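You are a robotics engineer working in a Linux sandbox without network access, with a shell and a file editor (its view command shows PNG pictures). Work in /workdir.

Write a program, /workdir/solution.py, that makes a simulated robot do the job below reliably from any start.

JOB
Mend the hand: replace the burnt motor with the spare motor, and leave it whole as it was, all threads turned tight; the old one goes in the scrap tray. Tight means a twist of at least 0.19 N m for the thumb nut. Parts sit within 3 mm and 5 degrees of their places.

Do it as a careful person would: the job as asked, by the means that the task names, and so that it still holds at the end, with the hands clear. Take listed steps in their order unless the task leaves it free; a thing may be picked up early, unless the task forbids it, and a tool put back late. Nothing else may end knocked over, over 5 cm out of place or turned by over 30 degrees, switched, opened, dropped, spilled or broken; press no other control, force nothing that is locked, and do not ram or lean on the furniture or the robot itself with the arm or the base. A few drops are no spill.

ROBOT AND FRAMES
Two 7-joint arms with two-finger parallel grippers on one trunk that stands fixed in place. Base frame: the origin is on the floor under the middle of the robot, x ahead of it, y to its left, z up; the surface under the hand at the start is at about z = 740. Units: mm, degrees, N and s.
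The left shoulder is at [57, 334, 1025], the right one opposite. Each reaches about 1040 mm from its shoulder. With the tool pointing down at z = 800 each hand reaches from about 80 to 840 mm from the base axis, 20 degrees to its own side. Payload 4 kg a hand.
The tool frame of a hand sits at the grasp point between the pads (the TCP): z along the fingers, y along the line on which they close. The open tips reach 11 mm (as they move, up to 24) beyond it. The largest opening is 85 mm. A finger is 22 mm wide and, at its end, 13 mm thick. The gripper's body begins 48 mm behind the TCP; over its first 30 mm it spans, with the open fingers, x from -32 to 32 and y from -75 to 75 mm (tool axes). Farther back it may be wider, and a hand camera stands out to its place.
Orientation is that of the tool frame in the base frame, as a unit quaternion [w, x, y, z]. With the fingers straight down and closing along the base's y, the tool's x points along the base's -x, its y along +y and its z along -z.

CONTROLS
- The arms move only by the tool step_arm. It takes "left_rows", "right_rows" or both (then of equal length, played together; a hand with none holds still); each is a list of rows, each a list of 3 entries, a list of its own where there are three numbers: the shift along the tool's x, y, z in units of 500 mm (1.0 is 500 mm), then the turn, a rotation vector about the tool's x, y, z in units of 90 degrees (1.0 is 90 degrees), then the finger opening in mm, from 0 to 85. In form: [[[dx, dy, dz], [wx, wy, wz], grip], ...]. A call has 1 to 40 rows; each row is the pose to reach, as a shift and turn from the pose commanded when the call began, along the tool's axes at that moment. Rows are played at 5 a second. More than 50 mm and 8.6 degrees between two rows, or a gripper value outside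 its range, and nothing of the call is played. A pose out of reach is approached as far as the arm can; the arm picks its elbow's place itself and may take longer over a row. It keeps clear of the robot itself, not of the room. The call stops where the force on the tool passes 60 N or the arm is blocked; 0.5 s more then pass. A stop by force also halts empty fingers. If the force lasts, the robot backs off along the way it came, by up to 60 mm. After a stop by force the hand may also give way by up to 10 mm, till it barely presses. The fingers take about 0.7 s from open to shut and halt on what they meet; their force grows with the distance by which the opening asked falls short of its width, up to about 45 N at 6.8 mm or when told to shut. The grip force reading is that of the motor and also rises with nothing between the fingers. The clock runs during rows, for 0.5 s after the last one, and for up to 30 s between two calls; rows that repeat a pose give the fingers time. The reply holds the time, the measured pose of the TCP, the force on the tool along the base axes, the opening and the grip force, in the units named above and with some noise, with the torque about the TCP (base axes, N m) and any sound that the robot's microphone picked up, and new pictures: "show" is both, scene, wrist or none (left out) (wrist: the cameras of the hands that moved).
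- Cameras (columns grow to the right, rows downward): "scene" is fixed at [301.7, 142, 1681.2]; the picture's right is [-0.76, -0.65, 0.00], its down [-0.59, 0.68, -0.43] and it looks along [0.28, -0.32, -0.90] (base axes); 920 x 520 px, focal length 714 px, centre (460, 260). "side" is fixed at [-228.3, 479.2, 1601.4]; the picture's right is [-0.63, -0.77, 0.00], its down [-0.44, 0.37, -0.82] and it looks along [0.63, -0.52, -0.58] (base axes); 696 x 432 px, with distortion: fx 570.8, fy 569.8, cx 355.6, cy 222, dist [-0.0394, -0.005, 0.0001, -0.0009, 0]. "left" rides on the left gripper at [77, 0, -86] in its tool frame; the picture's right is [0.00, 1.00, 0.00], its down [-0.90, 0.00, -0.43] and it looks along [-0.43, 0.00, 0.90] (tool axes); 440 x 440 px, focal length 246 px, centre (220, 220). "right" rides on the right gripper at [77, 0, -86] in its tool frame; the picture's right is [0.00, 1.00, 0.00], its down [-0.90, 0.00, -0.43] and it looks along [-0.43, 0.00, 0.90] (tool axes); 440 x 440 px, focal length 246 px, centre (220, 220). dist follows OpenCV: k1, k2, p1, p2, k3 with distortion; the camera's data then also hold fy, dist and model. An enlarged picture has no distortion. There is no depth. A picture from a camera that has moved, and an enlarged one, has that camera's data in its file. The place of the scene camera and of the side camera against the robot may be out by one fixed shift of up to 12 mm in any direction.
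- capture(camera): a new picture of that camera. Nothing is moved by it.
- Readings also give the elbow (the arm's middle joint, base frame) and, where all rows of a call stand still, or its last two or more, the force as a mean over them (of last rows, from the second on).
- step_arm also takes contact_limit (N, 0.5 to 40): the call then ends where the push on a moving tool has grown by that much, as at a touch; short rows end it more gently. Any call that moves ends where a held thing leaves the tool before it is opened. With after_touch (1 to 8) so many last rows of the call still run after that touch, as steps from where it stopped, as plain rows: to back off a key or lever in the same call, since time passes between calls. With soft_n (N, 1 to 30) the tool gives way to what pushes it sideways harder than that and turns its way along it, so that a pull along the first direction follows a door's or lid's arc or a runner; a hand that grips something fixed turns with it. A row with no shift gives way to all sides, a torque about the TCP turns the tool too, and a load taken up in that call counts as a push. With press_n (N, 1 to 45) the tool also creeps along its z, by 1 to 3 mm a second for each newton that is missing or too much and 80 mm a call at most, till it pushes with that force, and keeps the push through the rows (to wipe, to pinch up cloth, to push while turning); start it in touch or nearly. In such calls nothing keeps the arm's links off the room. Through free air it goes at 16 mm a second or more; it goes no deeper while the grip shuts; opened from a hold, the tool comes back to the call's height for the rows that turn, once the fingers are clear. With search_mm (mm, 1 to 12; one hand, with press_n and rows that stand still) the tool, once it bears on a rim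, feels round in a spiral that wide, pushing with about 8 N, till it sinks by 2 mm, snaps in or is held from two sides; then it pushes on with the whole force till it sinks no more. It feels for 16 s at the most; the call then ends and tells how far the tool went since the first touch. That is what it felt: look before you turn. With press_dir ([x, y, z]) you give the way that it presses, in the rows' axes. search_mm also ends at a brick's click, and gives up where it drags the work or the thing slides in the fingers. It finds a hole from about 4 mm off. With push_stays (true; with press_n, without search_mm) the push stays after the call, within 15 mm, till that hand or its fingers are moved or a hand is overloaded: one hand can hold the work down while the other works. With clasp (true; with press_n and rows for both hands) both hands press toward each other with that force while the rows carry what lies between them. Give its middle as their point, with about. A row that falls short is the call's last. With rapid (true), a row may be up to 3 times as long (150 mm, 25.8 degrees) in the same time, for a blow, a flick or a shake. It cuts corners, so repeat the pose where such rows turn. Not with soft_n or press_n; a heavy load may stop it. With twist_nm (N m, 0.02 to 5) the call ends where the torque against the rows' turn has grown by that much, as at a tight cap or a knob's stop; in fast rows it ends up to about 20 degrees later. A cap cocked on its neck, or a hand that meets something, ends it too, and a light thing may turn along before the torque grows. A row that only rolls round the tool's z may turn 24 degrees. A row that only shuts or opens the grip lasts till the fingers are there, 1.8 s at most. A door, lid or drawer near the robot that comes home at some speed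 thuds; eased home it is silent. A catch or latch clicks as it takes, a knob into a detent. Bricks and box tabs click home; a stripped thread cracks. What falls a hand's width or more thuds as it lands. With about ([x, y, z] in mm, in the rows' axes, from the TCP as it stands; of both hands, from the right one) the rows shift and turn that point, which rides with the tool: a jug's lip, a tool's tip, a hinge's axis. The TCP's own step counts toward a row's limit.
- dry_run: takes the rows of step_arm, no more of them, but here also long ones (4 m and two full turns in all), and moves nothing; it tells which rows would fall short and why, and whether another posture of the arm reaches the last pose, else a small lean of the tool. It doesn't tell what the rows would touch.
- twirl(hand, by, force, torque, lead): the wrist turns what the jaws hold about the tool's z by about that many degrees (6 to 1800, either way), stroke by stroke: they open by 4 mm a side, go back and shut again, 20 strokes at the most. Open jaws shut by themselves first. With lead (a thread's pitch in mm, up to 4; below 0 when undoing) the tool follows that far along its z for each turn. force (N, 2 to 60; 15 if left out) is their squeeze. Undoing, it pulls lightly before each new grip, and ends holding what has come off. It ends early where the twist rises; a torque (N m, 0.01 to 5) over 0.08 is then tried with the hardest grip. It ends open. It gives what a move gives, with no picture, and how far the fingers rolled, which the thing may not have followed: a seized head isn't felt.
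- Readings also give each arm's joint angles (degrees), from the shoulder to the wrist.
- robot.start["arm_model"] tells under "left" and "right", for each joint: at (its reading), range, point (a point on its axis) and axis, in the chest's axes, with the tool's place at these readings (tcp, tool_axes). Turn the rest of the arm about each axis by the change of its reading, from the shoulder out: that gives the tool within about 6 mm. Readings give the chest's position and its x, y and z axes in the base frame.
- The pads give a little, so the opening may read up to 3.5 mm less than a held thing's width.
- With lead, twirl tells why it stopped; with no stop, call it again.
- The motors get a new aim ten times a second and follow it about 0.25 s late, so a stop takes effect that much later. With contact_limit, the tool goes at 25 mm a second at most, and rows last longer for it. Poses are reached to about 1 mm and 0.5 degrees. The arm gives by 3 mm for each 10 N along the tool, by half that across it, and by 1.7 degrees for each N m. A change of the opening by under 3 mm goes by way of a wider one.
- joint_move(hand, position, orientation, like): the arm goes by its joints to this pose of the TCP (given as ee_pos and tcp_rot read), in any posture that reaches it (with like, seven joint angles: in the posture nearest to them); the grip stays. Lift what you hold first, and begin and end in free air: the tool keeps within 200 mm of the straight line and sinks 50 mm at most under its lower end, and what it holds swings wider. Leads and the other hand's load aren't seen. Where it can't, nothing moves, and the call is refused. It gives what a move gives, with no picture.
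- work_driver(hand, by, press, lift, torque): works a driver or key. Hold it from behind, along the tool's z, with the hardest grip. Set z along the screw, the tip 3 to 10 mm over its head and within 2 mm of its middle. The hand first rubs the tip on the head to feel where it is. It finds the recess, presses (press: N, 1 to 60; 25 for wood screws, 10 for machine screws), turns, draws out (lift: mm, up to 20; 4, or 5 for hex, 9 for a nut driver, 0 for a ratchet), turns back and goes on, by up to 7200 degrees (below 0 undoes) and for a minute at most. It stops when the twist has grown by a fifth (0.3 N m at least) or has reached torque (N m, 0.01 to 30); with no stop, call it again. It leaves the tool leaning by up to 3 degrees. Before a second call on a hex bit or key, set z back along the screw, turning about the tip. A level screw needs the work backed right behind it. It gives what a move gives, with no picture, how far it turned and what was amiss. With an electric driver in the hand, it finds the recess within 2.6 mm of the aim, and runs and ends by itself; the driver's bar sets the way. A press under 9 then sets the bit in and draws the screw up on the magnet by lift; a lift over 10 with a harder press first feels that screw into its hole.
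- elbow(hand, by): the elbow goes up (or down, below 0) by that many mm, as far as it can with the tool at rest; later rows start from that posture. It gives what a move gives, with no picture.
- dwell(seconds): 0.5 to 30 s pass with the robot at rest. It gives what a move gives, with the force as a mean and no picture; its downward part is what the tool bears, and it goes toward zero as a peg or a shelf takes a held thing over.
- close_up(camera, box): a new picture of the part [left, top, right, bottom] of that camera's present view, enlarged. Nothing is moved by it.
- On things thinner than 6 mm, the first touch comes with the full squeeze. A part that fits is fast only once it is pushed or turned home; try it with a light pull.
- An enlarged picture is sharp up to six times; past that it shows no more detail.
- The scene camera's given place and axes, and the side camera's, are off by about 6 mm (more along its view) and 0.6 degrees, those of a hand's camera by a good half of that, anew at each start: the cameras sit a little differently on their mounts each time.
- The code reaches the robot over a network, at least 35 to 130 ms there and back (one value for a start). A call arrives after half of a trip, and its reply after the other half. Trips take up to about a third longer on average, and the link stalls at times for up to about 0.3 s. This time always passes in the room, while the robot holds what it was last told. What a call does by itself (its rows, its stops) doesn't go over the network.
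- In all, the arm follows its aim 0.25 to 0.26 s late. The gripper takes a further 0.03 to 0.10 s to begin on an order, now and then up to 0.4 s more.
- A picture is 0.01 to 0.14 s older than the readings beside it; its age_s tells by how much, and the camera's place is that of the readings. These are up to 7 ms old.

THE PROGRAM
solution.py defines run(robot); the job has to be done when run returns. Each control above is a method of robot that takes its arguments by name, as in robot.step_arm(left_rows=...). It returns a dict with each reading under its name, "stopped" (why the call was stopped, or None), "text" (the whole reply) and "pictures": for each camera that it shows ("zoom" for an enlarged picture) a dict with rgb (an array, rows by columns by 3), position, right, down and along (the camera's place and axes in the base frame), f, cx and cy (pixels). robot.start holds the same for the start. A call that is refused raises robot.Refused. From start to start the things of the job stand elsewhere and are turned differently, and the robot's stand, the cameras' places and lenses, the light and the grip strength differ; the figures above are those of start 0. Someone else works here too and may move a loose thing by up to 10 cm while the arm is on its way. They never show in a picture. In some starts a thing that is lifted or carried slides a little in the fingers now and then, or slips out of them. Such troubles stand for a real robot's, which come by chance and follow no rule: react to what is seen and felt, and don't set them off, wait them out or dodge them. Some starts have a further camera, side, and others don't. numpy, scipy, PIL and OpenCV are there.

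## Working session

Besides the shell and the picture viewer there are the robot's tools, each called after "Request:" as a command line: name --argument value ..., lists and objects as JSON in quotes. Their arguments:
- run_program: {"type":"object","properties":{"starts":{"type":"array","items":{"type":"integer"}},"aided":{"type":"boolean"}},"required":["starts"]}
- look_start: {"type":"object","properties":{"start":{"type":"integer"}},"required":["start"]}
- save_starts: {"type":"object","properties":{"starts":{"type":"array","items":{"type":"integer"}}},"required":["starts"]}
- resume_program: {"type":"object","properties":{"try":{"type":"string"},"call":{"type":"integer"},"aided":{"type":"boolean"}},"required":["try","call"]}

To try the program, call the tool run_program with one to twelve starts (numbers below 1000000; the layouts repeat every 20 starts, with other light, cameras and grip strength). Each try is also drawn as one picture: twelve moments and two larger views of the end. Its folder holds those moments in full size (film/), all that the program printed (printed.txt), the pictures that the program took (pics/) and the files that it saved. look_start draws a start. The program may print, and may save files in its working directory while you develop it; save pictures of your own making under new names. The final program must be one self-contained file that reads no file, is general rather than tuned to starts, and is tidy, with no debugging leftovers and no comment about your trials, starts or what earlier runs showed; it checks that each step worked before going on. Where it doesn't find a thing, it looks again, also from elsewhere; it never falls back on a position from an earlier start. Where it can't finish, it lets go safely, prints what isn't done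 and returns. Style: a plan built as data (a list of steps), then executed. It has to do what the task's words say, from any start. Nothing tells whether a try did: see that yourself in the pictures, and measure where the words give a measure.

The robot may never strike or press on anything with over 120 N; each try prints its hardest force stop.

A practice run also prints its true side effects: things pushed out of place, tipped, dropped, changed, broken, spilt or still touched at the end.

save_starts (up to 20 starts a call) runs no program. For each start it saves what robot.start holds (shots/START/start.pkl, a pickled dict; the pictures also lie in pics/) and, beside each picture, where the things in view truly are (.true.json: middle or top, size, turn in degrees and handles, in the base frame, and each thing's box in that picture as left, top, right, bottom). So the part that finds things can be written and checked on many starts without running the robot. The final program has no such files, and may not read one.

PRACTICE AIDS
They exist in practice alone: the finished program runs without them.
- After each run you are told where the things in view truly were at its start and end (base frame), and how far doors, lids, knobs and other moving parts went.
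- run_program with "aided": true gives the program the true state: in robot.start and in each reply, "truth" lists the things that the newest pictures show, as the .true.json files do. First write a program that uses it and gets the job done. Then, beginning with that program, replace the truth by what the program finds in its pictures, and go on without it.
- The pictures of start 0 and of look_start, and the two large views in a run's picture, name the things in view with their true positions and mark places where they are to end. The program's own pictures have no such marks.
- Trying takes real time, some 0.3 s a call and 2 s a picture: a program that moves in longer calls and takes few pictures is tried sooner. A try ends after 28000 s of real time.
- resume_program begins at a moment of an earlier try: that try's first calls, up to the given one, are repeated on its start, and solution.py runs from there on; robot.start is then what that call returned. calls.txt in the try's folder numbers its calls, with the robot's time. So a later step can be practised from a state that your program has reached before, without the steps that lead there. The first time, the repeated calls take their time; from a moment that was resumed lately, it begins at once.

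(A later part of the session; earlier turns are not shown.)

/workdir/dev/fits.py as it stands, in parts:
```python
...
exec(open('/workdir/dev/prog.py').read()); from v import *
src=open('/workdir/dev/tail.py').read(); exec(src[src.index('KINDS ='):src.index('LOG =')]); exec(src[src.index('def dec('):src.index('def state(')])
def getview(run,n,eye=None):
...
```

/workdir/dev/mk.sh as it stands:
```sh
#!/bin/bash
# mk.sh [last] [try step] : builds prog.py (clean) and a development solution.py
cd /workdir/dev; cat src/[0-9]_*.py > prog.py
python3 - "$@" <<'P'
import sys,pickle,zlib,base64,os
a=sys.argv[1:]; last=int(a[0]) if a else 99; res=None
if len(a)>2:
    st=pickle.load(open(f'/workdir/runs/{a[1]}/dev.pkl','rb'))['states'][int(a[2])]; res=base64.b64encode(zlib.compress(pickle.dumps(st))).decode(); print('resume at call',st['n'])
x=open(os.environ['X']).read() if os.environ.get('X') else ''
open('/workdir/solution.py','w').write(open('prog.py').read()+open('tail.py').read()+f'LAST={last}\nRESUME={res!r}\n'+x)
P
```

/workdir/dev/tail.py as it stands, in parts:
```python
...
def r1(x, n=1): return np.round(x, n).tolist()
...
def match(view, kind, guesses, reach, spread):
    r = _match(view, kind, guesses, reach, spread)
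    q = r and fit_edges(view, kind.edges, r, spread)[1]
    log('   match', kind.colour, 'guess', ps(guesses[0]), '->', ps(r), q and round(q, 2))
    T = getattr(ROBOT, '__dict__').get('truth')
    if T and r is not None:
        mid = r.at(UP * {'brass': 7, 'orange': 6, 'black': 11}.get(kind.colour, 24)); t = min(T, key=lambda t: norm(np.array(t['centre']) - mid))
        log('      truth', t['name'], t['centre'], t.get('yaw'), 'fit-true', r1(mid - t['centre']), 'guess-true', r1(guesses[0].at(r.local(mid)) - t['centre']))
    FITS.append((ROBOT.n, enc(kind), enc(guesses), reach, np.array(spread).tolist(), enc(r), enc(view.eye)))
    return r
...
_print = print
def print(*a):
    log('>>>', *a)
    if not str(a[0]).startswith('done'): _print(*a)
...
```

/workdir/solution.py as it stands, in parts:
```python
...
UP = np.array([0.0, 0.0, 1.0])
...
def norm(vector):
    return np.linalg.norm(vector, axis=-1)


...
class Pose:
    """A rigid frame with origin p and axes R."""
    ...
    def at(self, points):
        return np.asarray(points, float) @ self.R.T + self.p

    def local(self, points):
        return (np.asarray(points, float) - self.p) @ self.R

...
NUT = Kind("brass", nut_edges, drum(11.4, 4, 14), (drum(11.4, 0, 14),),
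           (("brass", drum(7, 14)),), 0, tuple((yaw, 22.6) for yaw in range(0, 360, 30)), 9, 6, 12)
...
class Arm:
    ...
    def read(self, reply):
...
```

Request:
run_program --starts '[24,25,26,27,29,30,31,33,34,35,36,39]' --aided true

```text
start 24: the program crashed; ended at 23 s after 10 calls; force stops 0; side effects: none; picture: runs/014_start24/film.png
truly, at the start (base frame, mm): finger motor middle [514.0, 164.0, 798.0], turned -90.0 degrees; spare motor middle [427.0, 358.0, 764.0], turned -157.0 degrees; drive gear middle [466.0, 155.0, 818.0], turned -90.0 degrees; drive gear middle [514.0, 155.0, 818.0], turned -90.0 degrees; gear guard middle [490.0, 157.0, 838.0], turned -90.0 degrees; thumb nut middle [490.0, 206.0, 838.0], turned -90.0 degrees; thumb nut middle [490.0, 108.0, 838.0], turned -90.0 degrees; burnt motor middle [466.0, 164.0, 798.0], turned -90.0 degrees; scrap tray top [450.0, -150.0, 744.0], turned -90.0 degrees; scrap tray middle [450.0, -150.0, 753.0], turned -90.0 degrees
truly, at the end (base frame, mm): finger motor middle [514.0, 164.0, 798.0], turned -90.0 degrees; spare motor middle [427.0, 358.0, 764.0], turned -157.0 degrees; drive gear middle [466.0, 155.0, 818.0], turned -90.0 degrees; drive gear middle [514.0, 155.0, 818.0], turned -90.0 degrees; gear guard middle [490.0, 157.0, 838.0], turned -90.0 degrees; thumb nut middle [490.0, 206.0, 838.0], turned -90.0 degrees; thumb nut middle [490.0, 108.0, 838.0], turned -90.0 degrees; burnt motor middle [466.0, 164.0, 798.0], turned -90.0 degrees; scrap tray top [450.0, -150.0, 744.0], turned -90.0 degrees; scrap tray middle [450.0, -150.0, 753.0], turned -90.0 degrees; leaflet middle [868.0, 27.0, 873.0], turned -85.0 degrees
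Traceback (most recent call last):
  File "solution.py", line 1426, in run
    if not carry_out(bench, *step):
           ~~~~~~~~~^^^^^^^^^^^^^^
  File "solution.py", line 1314, in carry_out
    action(bench, *arguments)
    ~~~~~~^^^^^^^^^^^^^^^^^^^
  File "solution.py", line 1086, in calibrate
    seen = match(view, NUT, [Pose(nuts[k])], 10, (5, 5, 5, 0, 0, 0))
  File "solution.py", line 1402, in match
    mid = r.at(UP * {'brass': 7, 'orange': 6, 'black': 11}.get(kind.colour, 24)); t = min(T, key=lambda t: norm(np.array(t['centre']) - mid))
                                                                                      ~~~^^^^^^^^^^^^^^^^^^^^^^^^^^^^^^^^^^^^^^^^^^^^^^^^^^^^
  File "solution.py", line 1402, in <lambda>
    mid = r.at(UP * {'brass': 7, 'orange': 6, 'black': 11}.get(kind.colour, 24)); t = min(T, key=lambda t: norm(np.array(t['centre']) - mid))
                                                                                                                         ~^^^^^^^^^^
KeyError: 'centre'

start 25: the program crashed; ended at 15 s after 9 calls; force stops 0; side effects: none; picture: runs/014_start25/film.png
truly, at the start (base frame, mm): finger motor middle [714.0, 164.0, 798.0], turned -90.0 degrees; spare motor middle [784.0, 319.0, 764.0], turned -30.0 degrees; drive gear middle [666.0, 155.0, 818.0], turned -90.0 degrees; drive gear middle [714.0, 155.0, 818.0], turned -90.0 degrees; gear guard middle [690.0, 157.0, 838.0], turned -90.0 degrees; thumb nut middle [690.0, 206.0, 838.0], turned -90.0 degrees; thumb nut middle [690.0, 108.0, 838.0], turned -90.0 degrees; burnt motor middle [666.0, 164.0, 798.0], turned -90.0 degrees; scrap tray top [650.0, -150.0, 744.0], turned -90.0 degrees; scrap tray middle [650.0, -150.0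, 753.0], turned -90.0 degrees
truly, at the end (base frame, mm): finger motor middle [714.0, 164.0, 798.0], turned -90.0 degrees; spare motor middle [784.0, 319.0, 764.0], turned -30.0 degrees; drive gear middle [666.0, 155.0, 818.0], turned -90.0 degrees; drive gear middle [714.0, 155.0, 818.0], turned -90.0 degrees; gear guard middle [690.0, 157.0, 838.0], turned -90.0 degrees; thumb nut middle [690.0, 206.0, 838.0], turned -90.0 degrees; thumb nut middle [690.0, 108.0, 838.0], turned -90.0 degrees; burnt motor middle [666.0, 164.0, 798.0], turned -90.0 degrees; scrap tray top [650.0, -150.0, 744.0], turned -90.0 degrees; scrap tray middle [650.0, -150.0, 753.0], turned -90.0 degrees; leaflet middle [1065.0, 41.0, 873.0], turned -85.0 degrees
Traceback (most recent call last):
  File "solution.py", line 1426, in run
    if not carry_out(bench, *step):
           ~~~~~~~~~^^^^^^^^^^^^^^
  File "solution.py", line 1314, in carry_out
    action(bench, *arguments)
    ~~~~~~^^^^^^^^^^^^^^^^^^^
  File "solution.py", line 1086, in calibrate
    seen = match(view, NUT, [Pose(nuts[k])], 10, (5, 5, 5, 0, 0, 0))
  File "solution.py", line 1402, in match
    mid = r.at(UP * {'brass': 7, 'orange': 6, 'black': 11}.get(kind.colour, 24)); t = min(T, key=lambda t: norm(np.array(t['centre']) - mid))
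                                                                                      ~~~^^^^^^^^^^^^^^^^^^^^^^^^^^^^^^^^^^^^^^^^^^^^^^^^^^^^
  File "solution.py", line 1402, in <lambda>
    mid = r.at(UP * {'brass': 7, 'orange': 6, 'black': 11}.get(kind.colour, 24)); t = min(T, key=lambda t: norm(np.array(t['centre']) - mid))
                                                                                                                         ~^^^^^^^^^^
KeyError: 'centre'

start 26: the program crashed; ended at 14 s after 9 calls; force stops 0; side effects: none; picture: runs/014_start26/film.png
truly, at the start (base frame, mm): finger motor middle [614.0, 114.0, 798.0], turned -90.0 degrees; spare motor middle [721.0, 205.0, 764.0], turned 86.0 degrees; drive gear middle [566.0, 105.0, 818.0], turned -90.0 degrees; drive gear middle [614.0, 105.0, 818.0], turned -90.0 degrees; gear guard middle [590.0, 107.0, 838.0], turned -90.0 degrees; thumb nut middle [590.0, 156.0, 838.0], turned -90.0 degrees; thumb nut middle [590.0, 58.0, 838.0], turned -90.0 degrees; burnt motor middle [566.0, 114.0, 798.0], turned -90.0 degrees; scrap tray top [550.0, -200.0, 744.0], turned -90.0 degrees; scrap tray middle [550.0, -200.0, 753.0], turned -90.0 degrees
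truly, at the end (base frame, mm): finger motor middle [614.0, 114.0, 798.0], turned -90.0 degrees; spare motor middle [721.0, 205.0, 764.0], turned 86.0 degrees; drive gear middle [566.0, 105.0, 818.0], turned -90.0 degrees; drive gear middle [614.0, 105.0, 818.0], turned -90.0 degrees; gear guard middle [590.0, 107.0, 838.0], turned -90.0 degrees; thumb nut middle [590.0, 156.0, 838.0], turned -90.0 degrees; thumb nut middle [590.0, 58.0, 838.0], turned -90.0 degrees; burnt motor middle [566.0, 114.0, 798.0], turned -90.0 degrees; scrap tray top [550.0, -200.0, 744.0], turned -90.0 degrees; leaflet middle [929.0, 18.0, 873.0], turned -103.0 degrees; scrap tray middle [550.0, -200.0, 753.0], turned -90.0 degrees
Traceback (most recent call last):
  File "solution.py", line 1426, in run
    if not carry_out(bench, *step):
           ~~~~~~~~~^^^^^^^^^^^^^^
  File "solution.py", line 1314, in carry_out
    action(bench, *arguments)
    ~~~~~~^^^^^^^^^^^^^^^^^^^
  File "solution.py", line 1086, in calibrate
    seen = match(view, NUT, [Pose(nuts[k])], 10, (5, 5, 5, 0, 0, 0))
  File "solution.py", line 1402, in match
    mid = r.at(UP * {'brass': 7, 'orange': 6, 'black': 11}.get(kind.colour, 24)); t = min(T, key=lambda t: norm(np.array(t['centre']) - mid))
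                                                                                      ~~~^^^^^^^^^^^^^^^^^^^^^^^^^^^^^^^^^^^^^^^^^^^^^^^^^^^^
  File "solution.py", line 1402, in <lambda>
    mid = r.at(UP * {'brass': 7, 'orange': 6, 'black': 11}.get(kind.colour, 24)); t = min(T, key=lambda t: norm(np.array(t['centre']) - mid))
                                                                                                                         ~^^^^^^^^^^
KeyError: 'centre'

start 27: the program crashed; ended at 15 s after 9 calls; force stops 0; side effects: none; picture: runs/014_start27/film.png
truly, at the start (base frame, mm): finger motor middle [564.0, 164.0, 798.0], turned -90.0 degrees; spare motor middle [418.0, 152.0, 764.0], turned -18.0 degrees; drive gear middle [516.0, 155.0, 818.0], turned -90.0 degrees; drive gear middle [564.0, 155.0, 818.0], turned -90.0 degrees; gear guard middle [540.0, 157.0, 838.0], turned -90.0 degrees; thumb nut middle [540.0, 206.0, 838.0], turned -90.0 degrees; thumb nut middle [540.0, 108.0, 838.0], turned -90.0 degrees; burnt motor middle [516.0, 164.0, 798.0], turned -90.0 degrees; scrap tray top [500.0, -150.0, 744.0], turned -90.0 degrees; scrap tray middle [500.0, -150.0, 753.0], turned -90.0 degrees
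truly, at the end (base frame, mm): finger motor middle [564.0, 164.0, 798.0], turned -90.0 degrees; spare motor middle [418.0, 152.0, 764.0], turned -18.0 degrees; drive gear middle [516.0, 155.0, 818.0], turned -90.0 degrees; drive gear middle [564.0, 155.0, 818.0], turned -90.0 degrees; gear guard middle [540.0, 157.0, 838.0], turned -90.0 degrees; thumb nut middle [540.0, 206.0, 838.0], turned -90.0 degrees; thumb nut middle [540.0, 108.0, 838.0], turned -90.0 degrees; burnt motor middle [516.0, 164.0, 798.0], turned -90.0 degrees; scrap tray top [500.0, -150.0, 744.0], turned -90.0 degrees; leaflet middle [876.0, 134.0, 873.0], turned -97.0 degrees; scrap tray middle [500.0, -150.0, 753.0], turned -90.0 degrees
Traceback (most recent call last):
  File "solution.py", line 1426, in run
    if not carry_out(bench, *step):
           ~~~~~~~~~^^^^^^^^^^^^^^
  File "solution.py", line 1314, in carry_out
    action(bench, *arguments)
    ~~~~~~^^^^^^^^^^^^^^^^^^^
  File "solution.py", line 1086, in calibrate
    seen = match(view, NUT, [Pose(nuts[k])], 10, (5, 5, 5, 0, 0, 0))
  File "solution.py", line 1402, in match
    mid = r.at(UP * {'brass': 7, 'orange': 6, 'black': 11}.get(kind.colour, 24)); t = min(T, key=lambda t: norm(np.array(t['centre']) - mid))
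                                                                                      ~~~^^^^^^^^^^^^^^^^^^^^^^^^^^^^^^^^^^^^^^^^^^^^^^^^^^^^
  File "solution.py", line 1402, in <lambda>
    mid = r.at(UP * {'brass': 7, 'orange': 6, 'black': 11}.get(kind.colour, 24)); t = min(T, key=lambda t: norm(np.array(t['centre']) - mid))
                                                                                                                         ~^^^^^^^^^^
KeyError: 'centre'

start 29: the program crashed; ended at 15 s after 9 calls; force stops 0; side effects: none; picture: runs/014_start29/film.png
truly, at the start (base frame, mm): finger motor middle [564.0, 114.0, 798.0], turned -90.0 degrees; spare motor middle [661.0, 237.0, 764.0], turned 88.0 degrees; drive gear middle [516.0, 105.0, 818.0], turned -90.0 degrees; drive gear middle [564.0, 105.0, 818.0], turned -90.0 degrees; gear guard middle [540.0, 107.0, 838.0], turned -90.0 degrees; thumb nut middle [540.0, 156.0, 838.0], turned -90.0 degrees; thumb nut middle [540.0, 58.0, 838.0], turned -90.0 degrees; burnt motor middle [516.0, 114.0, 798.0], turned -90.0 degrees; scrap tray top [500.0, -200.0, 744.0], turned -90.0 degrees; scrap tray middle [500.0, -200.0, 753.0], turned -90.0 degrees
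truly, at the end (base frame, mm): finger motor middle [564.0, 114.0, 798.0], turned -90.0 degrees; spare motor middle [661.0, 237.0, 764.0], turned 88.0 degrees; drive gear middle [516.0, 105.0, 818.0], turned -90.0 degrees; drive gear middle [564.0, 105.0, 818.0], turned -90.0 degrees; gear guard middle [540.0, 107.0, 838.0], turned -90.0 degrees; thumb nut middle [540.0, 156.0, 838.0], turned -90.0 degrees; thumb nut middle [540.0, 58.0, 838.0], turned -90.0 degrees; burnt motor middle [516.0, 114.0, 798.0], turned -90.0 degrees; scrap tray top [500.0, -200.0, 744.0], turned -90.0 degrees; leaflet middle [877.0, 87.0, 873.0], turned -84.0 degrees; scrap tray middle [500.0, -200.0, 753.0], turned -90.0 degrees
Traceback (most recent call last):
  File "solution.py", line 1426, in run
    if not carry_out(bench, *step):
           ~~~~~~~~~^^^^^^^^^^^^^^
  File "solution.py", line 1314, in carry_out
    action(bench, *arguments)
    ~~~~~~^^^^^^^^^^^^^^^^^^^
  File "solution.py", line 1086, in calibrate
    seen = match(view, NUT, [Pose(nuts[k])], 10, (5, 5, 5, 0, 0, 0))
  File "solution.py", line 1402, in match
    mid = r.at(UP * {'brass': 7, 'orange': 6, 'black': 11}.get(kind.colour, 24)); t = min(T, key=lambda t: norm(np.array(t['centre']) - mid))
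                                                                                      ~~~^^^^^^^^^^^^^^^^^^^^^^^^^^^^^^^^^^^^^^^^^^^^^^^^^^^^
  File "solution.py", line 1402, in <lambda>
    mid = r.at(UP * {'brass': 7, 'orange': 6, 'black': 11}.get(kind.colour, 24)); t = min(T, key=lambda t: norm(np.array(t['centre']) - mid))
                                                                                                                         ~^^^^^^^^^^
KeyError: 'centre'

start 30: the program crashed; ended at 16 s after 9 calls; force stops 0; side effects: none; picture: runs/014_start30/film.png
truly, at the start (base frame, mm): finger motor middle [664.0, 14.0, 798.0], turned -90.0 degrees; spare motor middle [625.0, 174.0, 764.0], turned 170.0 degrees; drive gear middle [616.0, 5.0, 818.0], turned -90.0 degrees; drive gear middle [664.0, 5.0, 818.0], turned -90.0 degrees; gear guard middle [640.0, 7.0, 838.0], turned -90.0 degrees; thumb nut middle [640.0, 56.0, 838.0], turned -90.0 degrees; thumb nut middle [640.0, -42.0, 838.0], turned -90.0 degrees; burnt motor middle [616.0, 14.0, 798.0], turned -90.0 degrees; scrap tray top [600.0, -300.0, 744.0], turned -90.0 degrees; scrap tray middle [600.0, -300.0, 753.0], turned -90.0 degrees
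truly, at the end (base frame, mm): finger motor middle [664.0, 14.0, 798.0], turned -90.0 degrees; spare motor middle [625.0, 174.0, 764.0], turned 170.0 degrees; drive gear middle [616.0, 5.0, 818.0], turned -90.0 degrees; drive gear middle [664.0, 5.0, 818.0], turned -90.0 degrees; gear guard middle [640.0, 7.0, 838.0], turned -90.0 degrees; thumb nut middle [640.0, 56.0, 838.0], turned -90.0 degrees; thumb nut middle [640.0, -42.0, 838.0], turned -90.0 degrees; burnt motor middle [616.0, 14.0, 798.0], turned -90.0 degrees; scrap tray top [600.0, -300.0, 744.0], turned -90.0 degrees; scrap tray middle [600.0, -300.0, 753.0], turned -90.0 degrees; leaflet middle [994.0, 90.0, 873.0], turned -86.0 degrees
Traceback (most recent call last):
  File "solution.py", line 1426, in run
    if not carry_out(bench, *step):
           ~~~~~~~~~^^^^^^^^^^^^^^
  File "solution.py", line 1314, in carry_out
    action(bench, *arguments)
    ~~~~~~^^^^^^^^^^^^^^^^^^^
  File "solution.py", line 1086, in calibrate
    seen = match(view, NUT, [Pose(nuts[k])], 10, (5, 5, 5, 0, 0, 0))
  File "solution.py", line 1402, in match
    mid = r.at(UP * {'brass': 7, 'orange': 6, 'black': 11}.get(kind.colour, 24)); t = min(T, key=lambda t: norm(np.array(t['centre']) - mid))
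                                                                                      ~~~^^^^^^^^^^^^^^^^^^^^^^^^^^^^^^^^^^^^^^^^^^^^^^^^^^^^
  File "solution.py", line 1402, in <lambda>
    mid = r.at(UP * {'brass': 7, 'orange': 6, 'black': 11}.get(kind.colour, 24)); t = min(T, key=lambda t: norm(np.array(t['centre']) - mid))
                                                                                                                         ~^^^^^^^^^^
KeyError: 'centre'

start 31: the program crashed; ended at 15 s after 9 calls; force stops 0; side effects: none; picture: runs/014_start31/film.png
truly, at the start (base frame, mm): finger motor middle [614.0, 14.0, 798.0], turned -90.0 degrees; spare motor middle [467.0, 60.0, 764.0], turned -57.0 degrees; drive gear middle [566.0, 5.0, 818.0], turned -90.0 degrees; drive gear middle [614.0, 5.0, 818.0], turned -90.0 degrees; gear guard middle [590.0, 7.0, 838.0], turned -90.0 degrees; thumb nut middle [590.0, 56.0, 838.0], turned -90.0 degrees; thumb nut middle [590.0, -42.0, 838.0], turned -90.0 degrees; burnt motor middle [566.0, 14.0, 798.0], turned -90.0 degrees; scrap tray top [550.0, -300.0, 744.0], turned -90.0 degrees; scrap tray middle [550.0, -300.0, 753.0], turned -90.0 degrees
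truly, at the end (base frame, mm): finger motor middle [614.0, 14.0, 798.0], turned -90.0 degrees; spare motor middle [467.0, 60.0, 764.0], turned -57.0 degrees; drive gear middle [566.0, 5.0, 818.0], turned -90.0 degrees; drive gear middle [614.0, 5.0, 818.0], turned -90.0 degrees; gear guard middle [590.0, 7.0, 838.0], turned -90.0 degrees; thumb nut middle [590.0, 56.0, 838.0], turned -90.0 degrees; thumb nut middle [590.0, -42.0, 838.0], turned -90.0 degrees; burnt motor middle [566.0, 14.0, 798.0], turned -90.0 degrees; scrap tray top [550.0, -300.0, 744.0], turned -90.0 degrees; leaflet middle [909.0, -13.0, 873.0], turned -73.0 degrees; scrap tray middle [550.0, -300.0, 753.0], turned -90.0 degrees
Traceback (most recent call last):
  File "solution.py", line 1426, in run
    if not carry_out(bench, *step):
           ~~~~~~~~~^^^^^^^^^^^^^^
  File "solution.py", line 1314, in carry_out
    action(bench, *arguments)
    ~~~~~~^^^^^^^^^^^^^^^^^^^
  File "solution.py", line 1086, in calibrate
    seen = match(view, NUT, [Pose(nuts[k])], 10, (5, 5, 5, 0, 0, 0))
  File "solution.py", line 1402, in match
    mid = r.at(UP * {'brass': 7, 'orange': 6, 'black': 11}.get(kind.colour, 24)); t = min(T, key=lambda t: norm(np.array(t['centre']) - mid))
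                                                                                      ~~~^^^^^^^^^^^^^^^^^^^^^^^^^^^^^^^^^^^^^^^^^^^^^^^^^^^^
  File "solution.py", line 1402, in <lambda>
    mid = r.at(UP * {'brass': 7, 'orange': 6, 'black': 11}.get(kind.colour, 24)); t = min(T, key=lambda t: norm(np.array(t['centre']) - mid))
                                                                                                                         ~^^^^^^^^^^
KeyError: 'centre'

start 33: the program crashed; ended at 16 s after 9 calls; force stops 0; side effects: none; picture: runs/014_start33/film.png
truly, at the start (base frame, mm): finger motor middle [564.0, 164.0, 798.0], turned -90.0 degrees; spare motor middle [446.0, 92.0, 764.0], turned -148.0 degrees; drive gear middle [516.0, 155.0, 818.0], turned -90.0 degrees; drive gear middle [564.0, 155.0, 818.0], turned -90.0 degrees; gear guard middle [540.0, 157.0, 838.0], turned -90.0 degrees; thumb nut middle [540.0, 206.0, 838.0], turned -90.0 degrees; thumb nut middle [540.0, 108.0, 838.0], turned -90.0 degrees; burnt motor middle [516.0, 164.0, 798.0], turned -90.0 degrees; scrap tray top [500.0, -150.0, 744.0], turned -90.0 degrees; scrap tray middle [500.0, -150.0, 753.0], turned -90.0 degrees
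truly, at the end (base frame, mm): finger motor middle [564.0, 164.0, 798.0], turned -90.0 degrees; spare motor middle [446.0, 92.0, 764.0], turned -148.0 degrees; drive gear middle [516.0, 155.0, 818.0], turned -90.0 degrees; drive gear middle [564.0, 155.0, 818.0], turned -90.0 degrees; gear guard middle [540.0, 157.0, 838.0], turned -90.0 degrees; thumb nut middle [540.0, 206.0, 838.0], turned -90.0 degrees; thumb nut middle [540.0, 108.0, 838.0], turned -90.0 degrees; burnt motor middle [516.0, 164.0, 798.0], turned -90.0 degrees; scrap tray top [500.0, -150.0, 744.0], turned -90.0 degrees; leaflet middle [882.0, 230.0, 873.0], turned -69.0 degrees; scrap tray middle [500.0, -150.0, 753.0], turned -90.0 degrees
Traceback (most recent call last):
  File "solution.py", line 1426, in run
    if not carry_out(bench, *step):
           ~~~~~~~~~^^^^^^^^^^^^^^
  File "solution.py", line 1314, in carry_out
    action(bench, *arguments)
    ~~~~~~^^^^^^^^^^^^^^^^^^^
  File "solution.py", line 1086, in calibrate
    seen = match(view, NUT, [Pose(nuts[k])], 10, (5, 5, 5, 0, 0, 0))
  File "solution.py", line 1402, in match
    mid = r.at(UP * {'brass': 7, 'orange': 6, 'black': 11}.get(kind.colour, 24)); t = min(T, key=lambda t: norm(np.array(t['centre']) - mid))
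                                                                                      ~~~^^^^^^^^^^^^^^^^^^^^^^^^^^^^^^^^^^^^^^^^^^^^^^^^^^^^
  File "solution.py", line 1402, in <lambda>
    mid = r.at(UP * {'brass': 7, 'orange': 6, 'black': 11}.get(kind.colour, 24)); t = min(T, key=lambda t: norm(np.array(t['centre']) - mid))
                                                                                                                         ~^^^^^^^^^^
KeyError: 'centre'

start 34: the program crashed; ended at 16 s after 9 calls; force stops 0; side effects: none; picture: runs/014_start34/film.png
truly, at the start (base frame, mm): finger motor middle [514.0, 64.0, 798.0], turned -90.0 degrees; spare motor middle [361.0, 238.0, 764.0], turned -44.0 degrees; drive gear middle [466.0, 55.0, 818.0], turned -90.0 degrees; drive gear middle [514.0, 55.0, 818.0], turned -90.0 degrees; gear guard middle [490.0, 57.0, 838.0], turned -90.0 degrees; thumb nut middle [490.0, 106.0, 838.0], turned -90.0 degrees; thumb nut middle [490.0, 8.0, 838.0], turned -90.0 degrees; burnt motor middle [466.0, 64.0, 798.0], turned -90.0 degrees; scrap tray top [373.0, 58.0, 744.0], turned -180.0 degrees; scrap tray middle [373.0, 58.0, 753.0], turned -180.0 degrees; leaflet middle [788.0, -78.0, 873.0], turned -70.0 degrees
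truly, at the end (base frame, mm): finger motor middle [514.0, 64.0, 798.0], turned -90.0 degrees; spare motor middle [361.0, 238.0, 764.0], turned -44.0 degrees; drive gear middle [466.0, 55.0, 818.0], turned -90.0 degrees; drive gear middle [514.0, 55.0, 818.0], turned -90.0 degrees; gear guard middle [490.0, 57.0, 838.0], turned -90.0 degrees; thumb nut middle [490.0, 106.0, 838.0], turned -90.0 degrees; thumb nut middle [490.0, 8.0, 838.0], turned -90.0 degrees; burnt motor middle [466.0, 64.0, 798.0], turned -90.0 degrees; scrap tray top [373.0, 58.0, 744.0], turned -180.0 degrees; scrap tray middle [373.0, 58.0, 753.0], turned -180.0 degrees; leaflet middle [788.0, -78.0, 873.0], turned -70.0 degrees
Traceback (most recent call last):
  File "solution.py", line 1426, in run
    if not carry_out(bench, *step):
           ~~~~~~~~~^^^^^^^^^^^^^^
  File "solution.py", line 1314, in carry_out
    action(bench, *arguments)
    ~~~~~~^^^^^^^^^^^^^^^^^^^
  File "solution.py", line 1086, in calibrate
    seen = match(view, NUT, [Pose(nuts[k])], 10, (5, 5, 5, 0, 0, 0))
  File "solution.py", line 1402, in match
    mid = r.at(UP * {'brass': 7, 'orange': 6, 'black': 11}.get(kind.colour, 24)); t = min(T, key=lambda t: norm(np.array(t['centre']) - mid))
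                                                                                      ~~~^^^^^^^^^^^^^^^^^^^^^^^^^^^^^^^^^^^^^^^^^^^^^^^^^^^^
  File "solution.py", line 1402, in <lambda>
    mid = r.at(UP * {'brass': 7, 'orange': 6, 'black': 11}.get(kind.colour, 24)); t = min(T, key=lambda t: norm(np.array(t['centre']) - mid))
                                                                                                                         ~^^^^^^^^^^
KeyError: 'centre'

start 35: the program crashed; ended at 25 s after 10 calls; force stops 0; side effects: none; picture: runs/014_start35/film.png
truly, at the start (base frame, mm): finger motor middle [514.0, 214.0, 798.0], turned -90.0 degrees; spare motor middle [370.0, 488.0, 764.0], turned -168.0 degrees; drive gear middle [466.0, 205.0, 818.0], turned -90.0 degrees; drive gear middle [514.0, 205.0, 818.0], turned -90.0 degrees; gear guard middle [490.0, 207.0, 838.0], turned -90.0 degrees; thumb nut middle [490.0, 256.0, 838.0], turned -90.0 degrees; thumb nut middle [490.0, 158.0, 838.0], turned -90.0 degrees; burnt motor middle [466.0, 214.0, 798.0], turned -90.0 degrees; scrap tray top [450.0, -100.0, 744.0], turned -90.0 degrees; scrap tray middle [450.0, -100.0, 753.0], turned -90.0 degrees; leaflet middle [770.0, 273.0, 873.0], turned -69.0 degrees
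truly, at the end (base frame, mm): finger motor middle [514.0, 214.0, 798.0], turned -90.0 degrees; spare motor middle [370.0, 488.0, 764.0], turned -168.0 degrees; drive gear middle [466.0, 205.0, 818.0], turned -90.0 degrees; drive gear middle [514.0, 205.0, 818.0], turned -90.0 degrees; gear guard middle [490.0, 207.0, 838.0], turned -90.0 degrees; thumb nut middle [490.0, 256.0, 838.0], turned -90.0 degrees; thumb nut middle [490.0, 158.0, 838.0], turned -90.0 degrees; burnt motor middle [466.0, 214.0, 798.0], turned -90.0 degrees; scrap tray top [450.0, -100.0, 744.0], turned -90.0 degrees; leaflet middle [770.0, 273.0, 873.0], turned -69.0 degrees; scrap tray middle [450.0, -100.0, 753.0], turned -90.0 degrees
Traceback (most recent call last):
  File "solution.py", line 1426, in run
    if not carry_out(bench, *step):
           ~~~~~~~~~^^^^^^^^^^^^^^
  File "solution.py", line 1314, in carry_out
    action(bench, *arguments)
    ~~~~~~^^^^^^^^^^^^^^^^^^^
  File "solution.py", line 1086, in calibrate
    seen = match(view, NUT, [Pose(nuts[k])], 10, (5, 5, 5, 0, 0, 0))
  File "solution.py", line 1402, in match
    mid = r.at(UP * {'brass': 7, 'orange': 6, 'black': 11}.get(kind.colour, 24)); t = min(T, key=lambda t: norm(np.array(t['centre']) - mid))
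                                                                                      ~~~^^^^^^^^^^^^^^^^^^^^^^^^^^^^^^^^^^^^^^^^^^^^^^^^^^^^
  File "solution.py", line 1402, in <lambda>
    mid = r.at(UP * {'brass': 7, 'orange': 6, 'black': 11}.get(kind.colour, 24)); t = min(T, key=lambda t: norm(np.array(t['centre']) - mid))
                                                                                                                         ~^^^^^^^^^^
KeyError: 'centre'

start 36: the program crashed; ended at 23 s after 10 calls; force stops 0; side effects: none; picture: runs/014_start36/film.png
truly, at the start (base frame, mm): finger motor middle [514.0, 164.0, 798.0], turned -90.0 degrees; spare motor middle [627.0, 349.0, 764.0], turned 174.0 degrees; drive gear middle [466.0, 155.0, 818.0], turned -90.0 degrees; drive gear middle [514.0, 155.0, 818.0], turned -90.0 degrees; gear guard middle [490.0, 157.0, 838.0], turned -90.0 degrees; thumb nut middle [490.0, 206.0, 838.0], turned -90.0 degrees; thumb nut middle [490.0, 108.0, 838.0], turned -90.0 degrees; burnt motor middle [466.0, 164.0, 798.0], turned -90.0 degrees; scrap tray top [450.0, -150.0, 744.0], turned -90.0 degrees; scrap tray middle [450.0, -150.0, 753.0], turned -90.0 degrees
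truly, at the end (base frame, mm): finger motor middle [514.0, 164.0, 798.0], turned -90.0 degrees; spare motor middle [627.0, 349.0, 764.0], turned 174.0 degrees; drive gear middle [466.0, 155.0, 818.0], turned -90.0 degrees; drive gear middle [514.0, 155.0, 818.0], turned -90.0 degrees; gear guard middle [490.0, 157.0, 838.0], turned -90.0 degrees; thumb nut middle [490.0, 206.0, 838.0], turned -90.0 degrees; thumb nut middle [490.0, 108.0, 838.0], turned -90.0 degrees; burnt motor middle [466.0, 164.0, 798.0], turned -90.0 degrees; scrap tray top [450.0, -150.0, 744.0], turned -90.0 degrees; leaflet middle [824.0, 258.0, 873.0], turned -82.0 degrees; scrap tray middle [450.0, -150.0, 753.0], turned -90.0 degrees
Traceback (most recent call last):
  File "solution.py", line 1426, in run
    if not carry_out(bench, *step):
           ~~~~~~~~~^^^^^^^^^^^^^^
  File "solution.py", line 1314, in carry_out
    action(bench, *arguments)
    ~~~~~~^^^^^^^^^^^^^^^^^^^
  File "solution.py", line 1086, in calibrate
    seen = match(view, NUT, [Pose(nuts[k])], 10, (5, 5, 5, 0, 0, 0))
  File "solution.py", line 1402, in match
    mid = r.at(UP * {'brass': 7, 'orange': 6, 'black': 11}.get(kind.colour, 24)); t = min(T, key=lambda t: norm(np.array(t['centre']) - mid))
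                                                                                      ~~~^^^^^^^^^^^^^^^^^^^^^^^^^^^^^^^^^^^^^^^^^^^^^^^^^^^^
  File "solution.py", line 1402, in <lambda>
    mid = r.at(UP * {'brass': 7, 'orange': 6, 'black': 11}.get(kind.colour, 24)); t = min(T, key=lambda t: norm(np.array(t['centre']) - mid))
                                                                                                                         ~^^^^^^^^^^
KeyError: 'centre'

start 39: the program crashed; ended at 15 s after 9 calls; force stops 0; side effects: none; picture: runs/014_start39/film.png
truly, at the start (base frame, mm): finger motor middle [614.0, 64.0, 798.0], turned -90.0 degrees; spare motor middle [702.0, 125.0, 764.0], turned -102.0 degrees; drive gear middle [566.0, 55.0, 818.0], turned -90.0 degrees; drive gear middle [614.0, 55.0, 818.0], turned -90.0 degrees; gear guard middle [590.0, 57.0, 838.0], turned -90.0 degrees; thumb nut middle [590.0, 106.0, 838.0], turned -90.0 degrees; thumb nut middle [590.0, 8.0, 838.0], turned -90.0 degrees; burnt motor middle [566.0, 64.0, 798.0], turned -90.0 degrees; scrap tray top [550.0, -250.0, 744.0], turned -90.0 degrees; scrap tray middle [550.0, -250.0, 753.0], turned -90.0 degrees; leaflet middle [859.0, 36.0, 873.0], turned -97.0 degrees
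truly, at the end (base frame, mm): finger motor middle [614.0, 64.0, 798.0], turned -90.0 degrees; spare motor middle [702.0, 125.0, 764.0], turned -102.0 degrees; drive gear middle [566.0, 55.0, 818.0], turned -90.0 degrees; drive gear middle [614.0, 55.0, 818.0], turned -90.0 degrees; gear guard middle [590.0, 57.0, 838.0], turned -90.0 degrees; thumb nut middle [590.0, 106.0, 838.0], turned -90.0 degrees; thumb nut middle [590.0, 8.0, 838.0], turned -90.0 degrees; burnt motor middle [566.0, 64.0, 798.0], turned -90.0 degrees; scrap tray top [550.0, -250.0, 744.0], turned -90.0 degrees; leaflet middle [859.0, 36.0, 873.0], turned -97.0 degrees; scrap tray middle [550.0, -250.0, 753.0], turned -90.0 degrees
Traceback (most recent call last):
  File "solution.py", line 1426, in run
    if not carry_out(bench, *step):
           ~~~~~~~~~^^^^^^^^^^^^^^
  File "solution.py", line 1314, in carry_out
    action(bench, *arguments)
    ~~~~~~^^^^^^^^^^^^^^^^^^^
  File "solution.py", line 1086, in calibrate
    seen = match(view, NUT, [Pose(nuts[k])], 10, (5, 5, 5, 0, 0, 0))
  File "solution.py", line 1402, in match
    mid = r.at(UP * {'brass': 7, 'orange': 6, 'black': 11}.get(kind.colour, 24)); t = min(T, key=lambda t: norm(np.array(t['centre']) - mid))
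                                                                                      ~~~^^^^^^^^^^^^^^^^^^^^^^^^^^^^^^^^^^^^^^^^^^^^^^^^^^^^
  File "solution.py", line 1402, in <lambda>
    mid = r.at(UP * {'brass': 7, 'orange': 6, 'black': 11}.get(kind.colour, 24)); t = min(T, key=lambda t: norm(np.array(t['centre']) - mid))
                                                                                                                         ~^^^^^^^^^^
KeyError: 'centre'
```

```bash
cd /workdir/dev; python3 - <<'P'
s=open('/workdir/dev/tail.py').read()
s=s.replace("T = getattr(ROBOT, '__dict__').get('truth')","T = [t for t in ROBOT.__dict__.get('truth') or [] if isinstance(t, dict) and 'centre' in t and 'name' in t]")
s=s.replace("t.get('yaw'), 'fit-true'","t.get('yaw'), t.get('tilt'), 'fit-true'")
open('/workdir/dev/tail.py','w').write(s)
P
./mk.sh; python3 - <<'P'
exec(open('/workdir/solution.py').read())
import json
T=json.load(open('/workdir/shots/3/pics/000_scene.true.json'))['things']
print([t for t in T if 'centre' not in t])
r=Pose([590,156,831]); kind=NUT; guesses=[r]
T=[t for t in T if 'centre' in t]
mid = r.at(UP * {'brass': 7, 'orange': 6, 'black': 11}.get(kind.colour, 24)); t = min(T, key=lambda t: norm(np.array(t['centre']) - mid))
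_print(t['name'], t['centre'], t.get('yaw'), 'fit-true', r1(mid - t['centre']), 'guess-true', r1(guesses[0].at(r.local(mid)) - t['centre']))
P
rm -f log.txt
```

```text
[{'name': 'scrap tray', 'top': [550.0, -200.0, 744.0], 'size': [112.0, 82.0], 'yaw': -90.0}]
thumb nut [590.0, 156.0, 838.0] -90.0 fit-true [0.0, 0.0, 0.0] guess-true [0.0, 0.0, 0.0]
```

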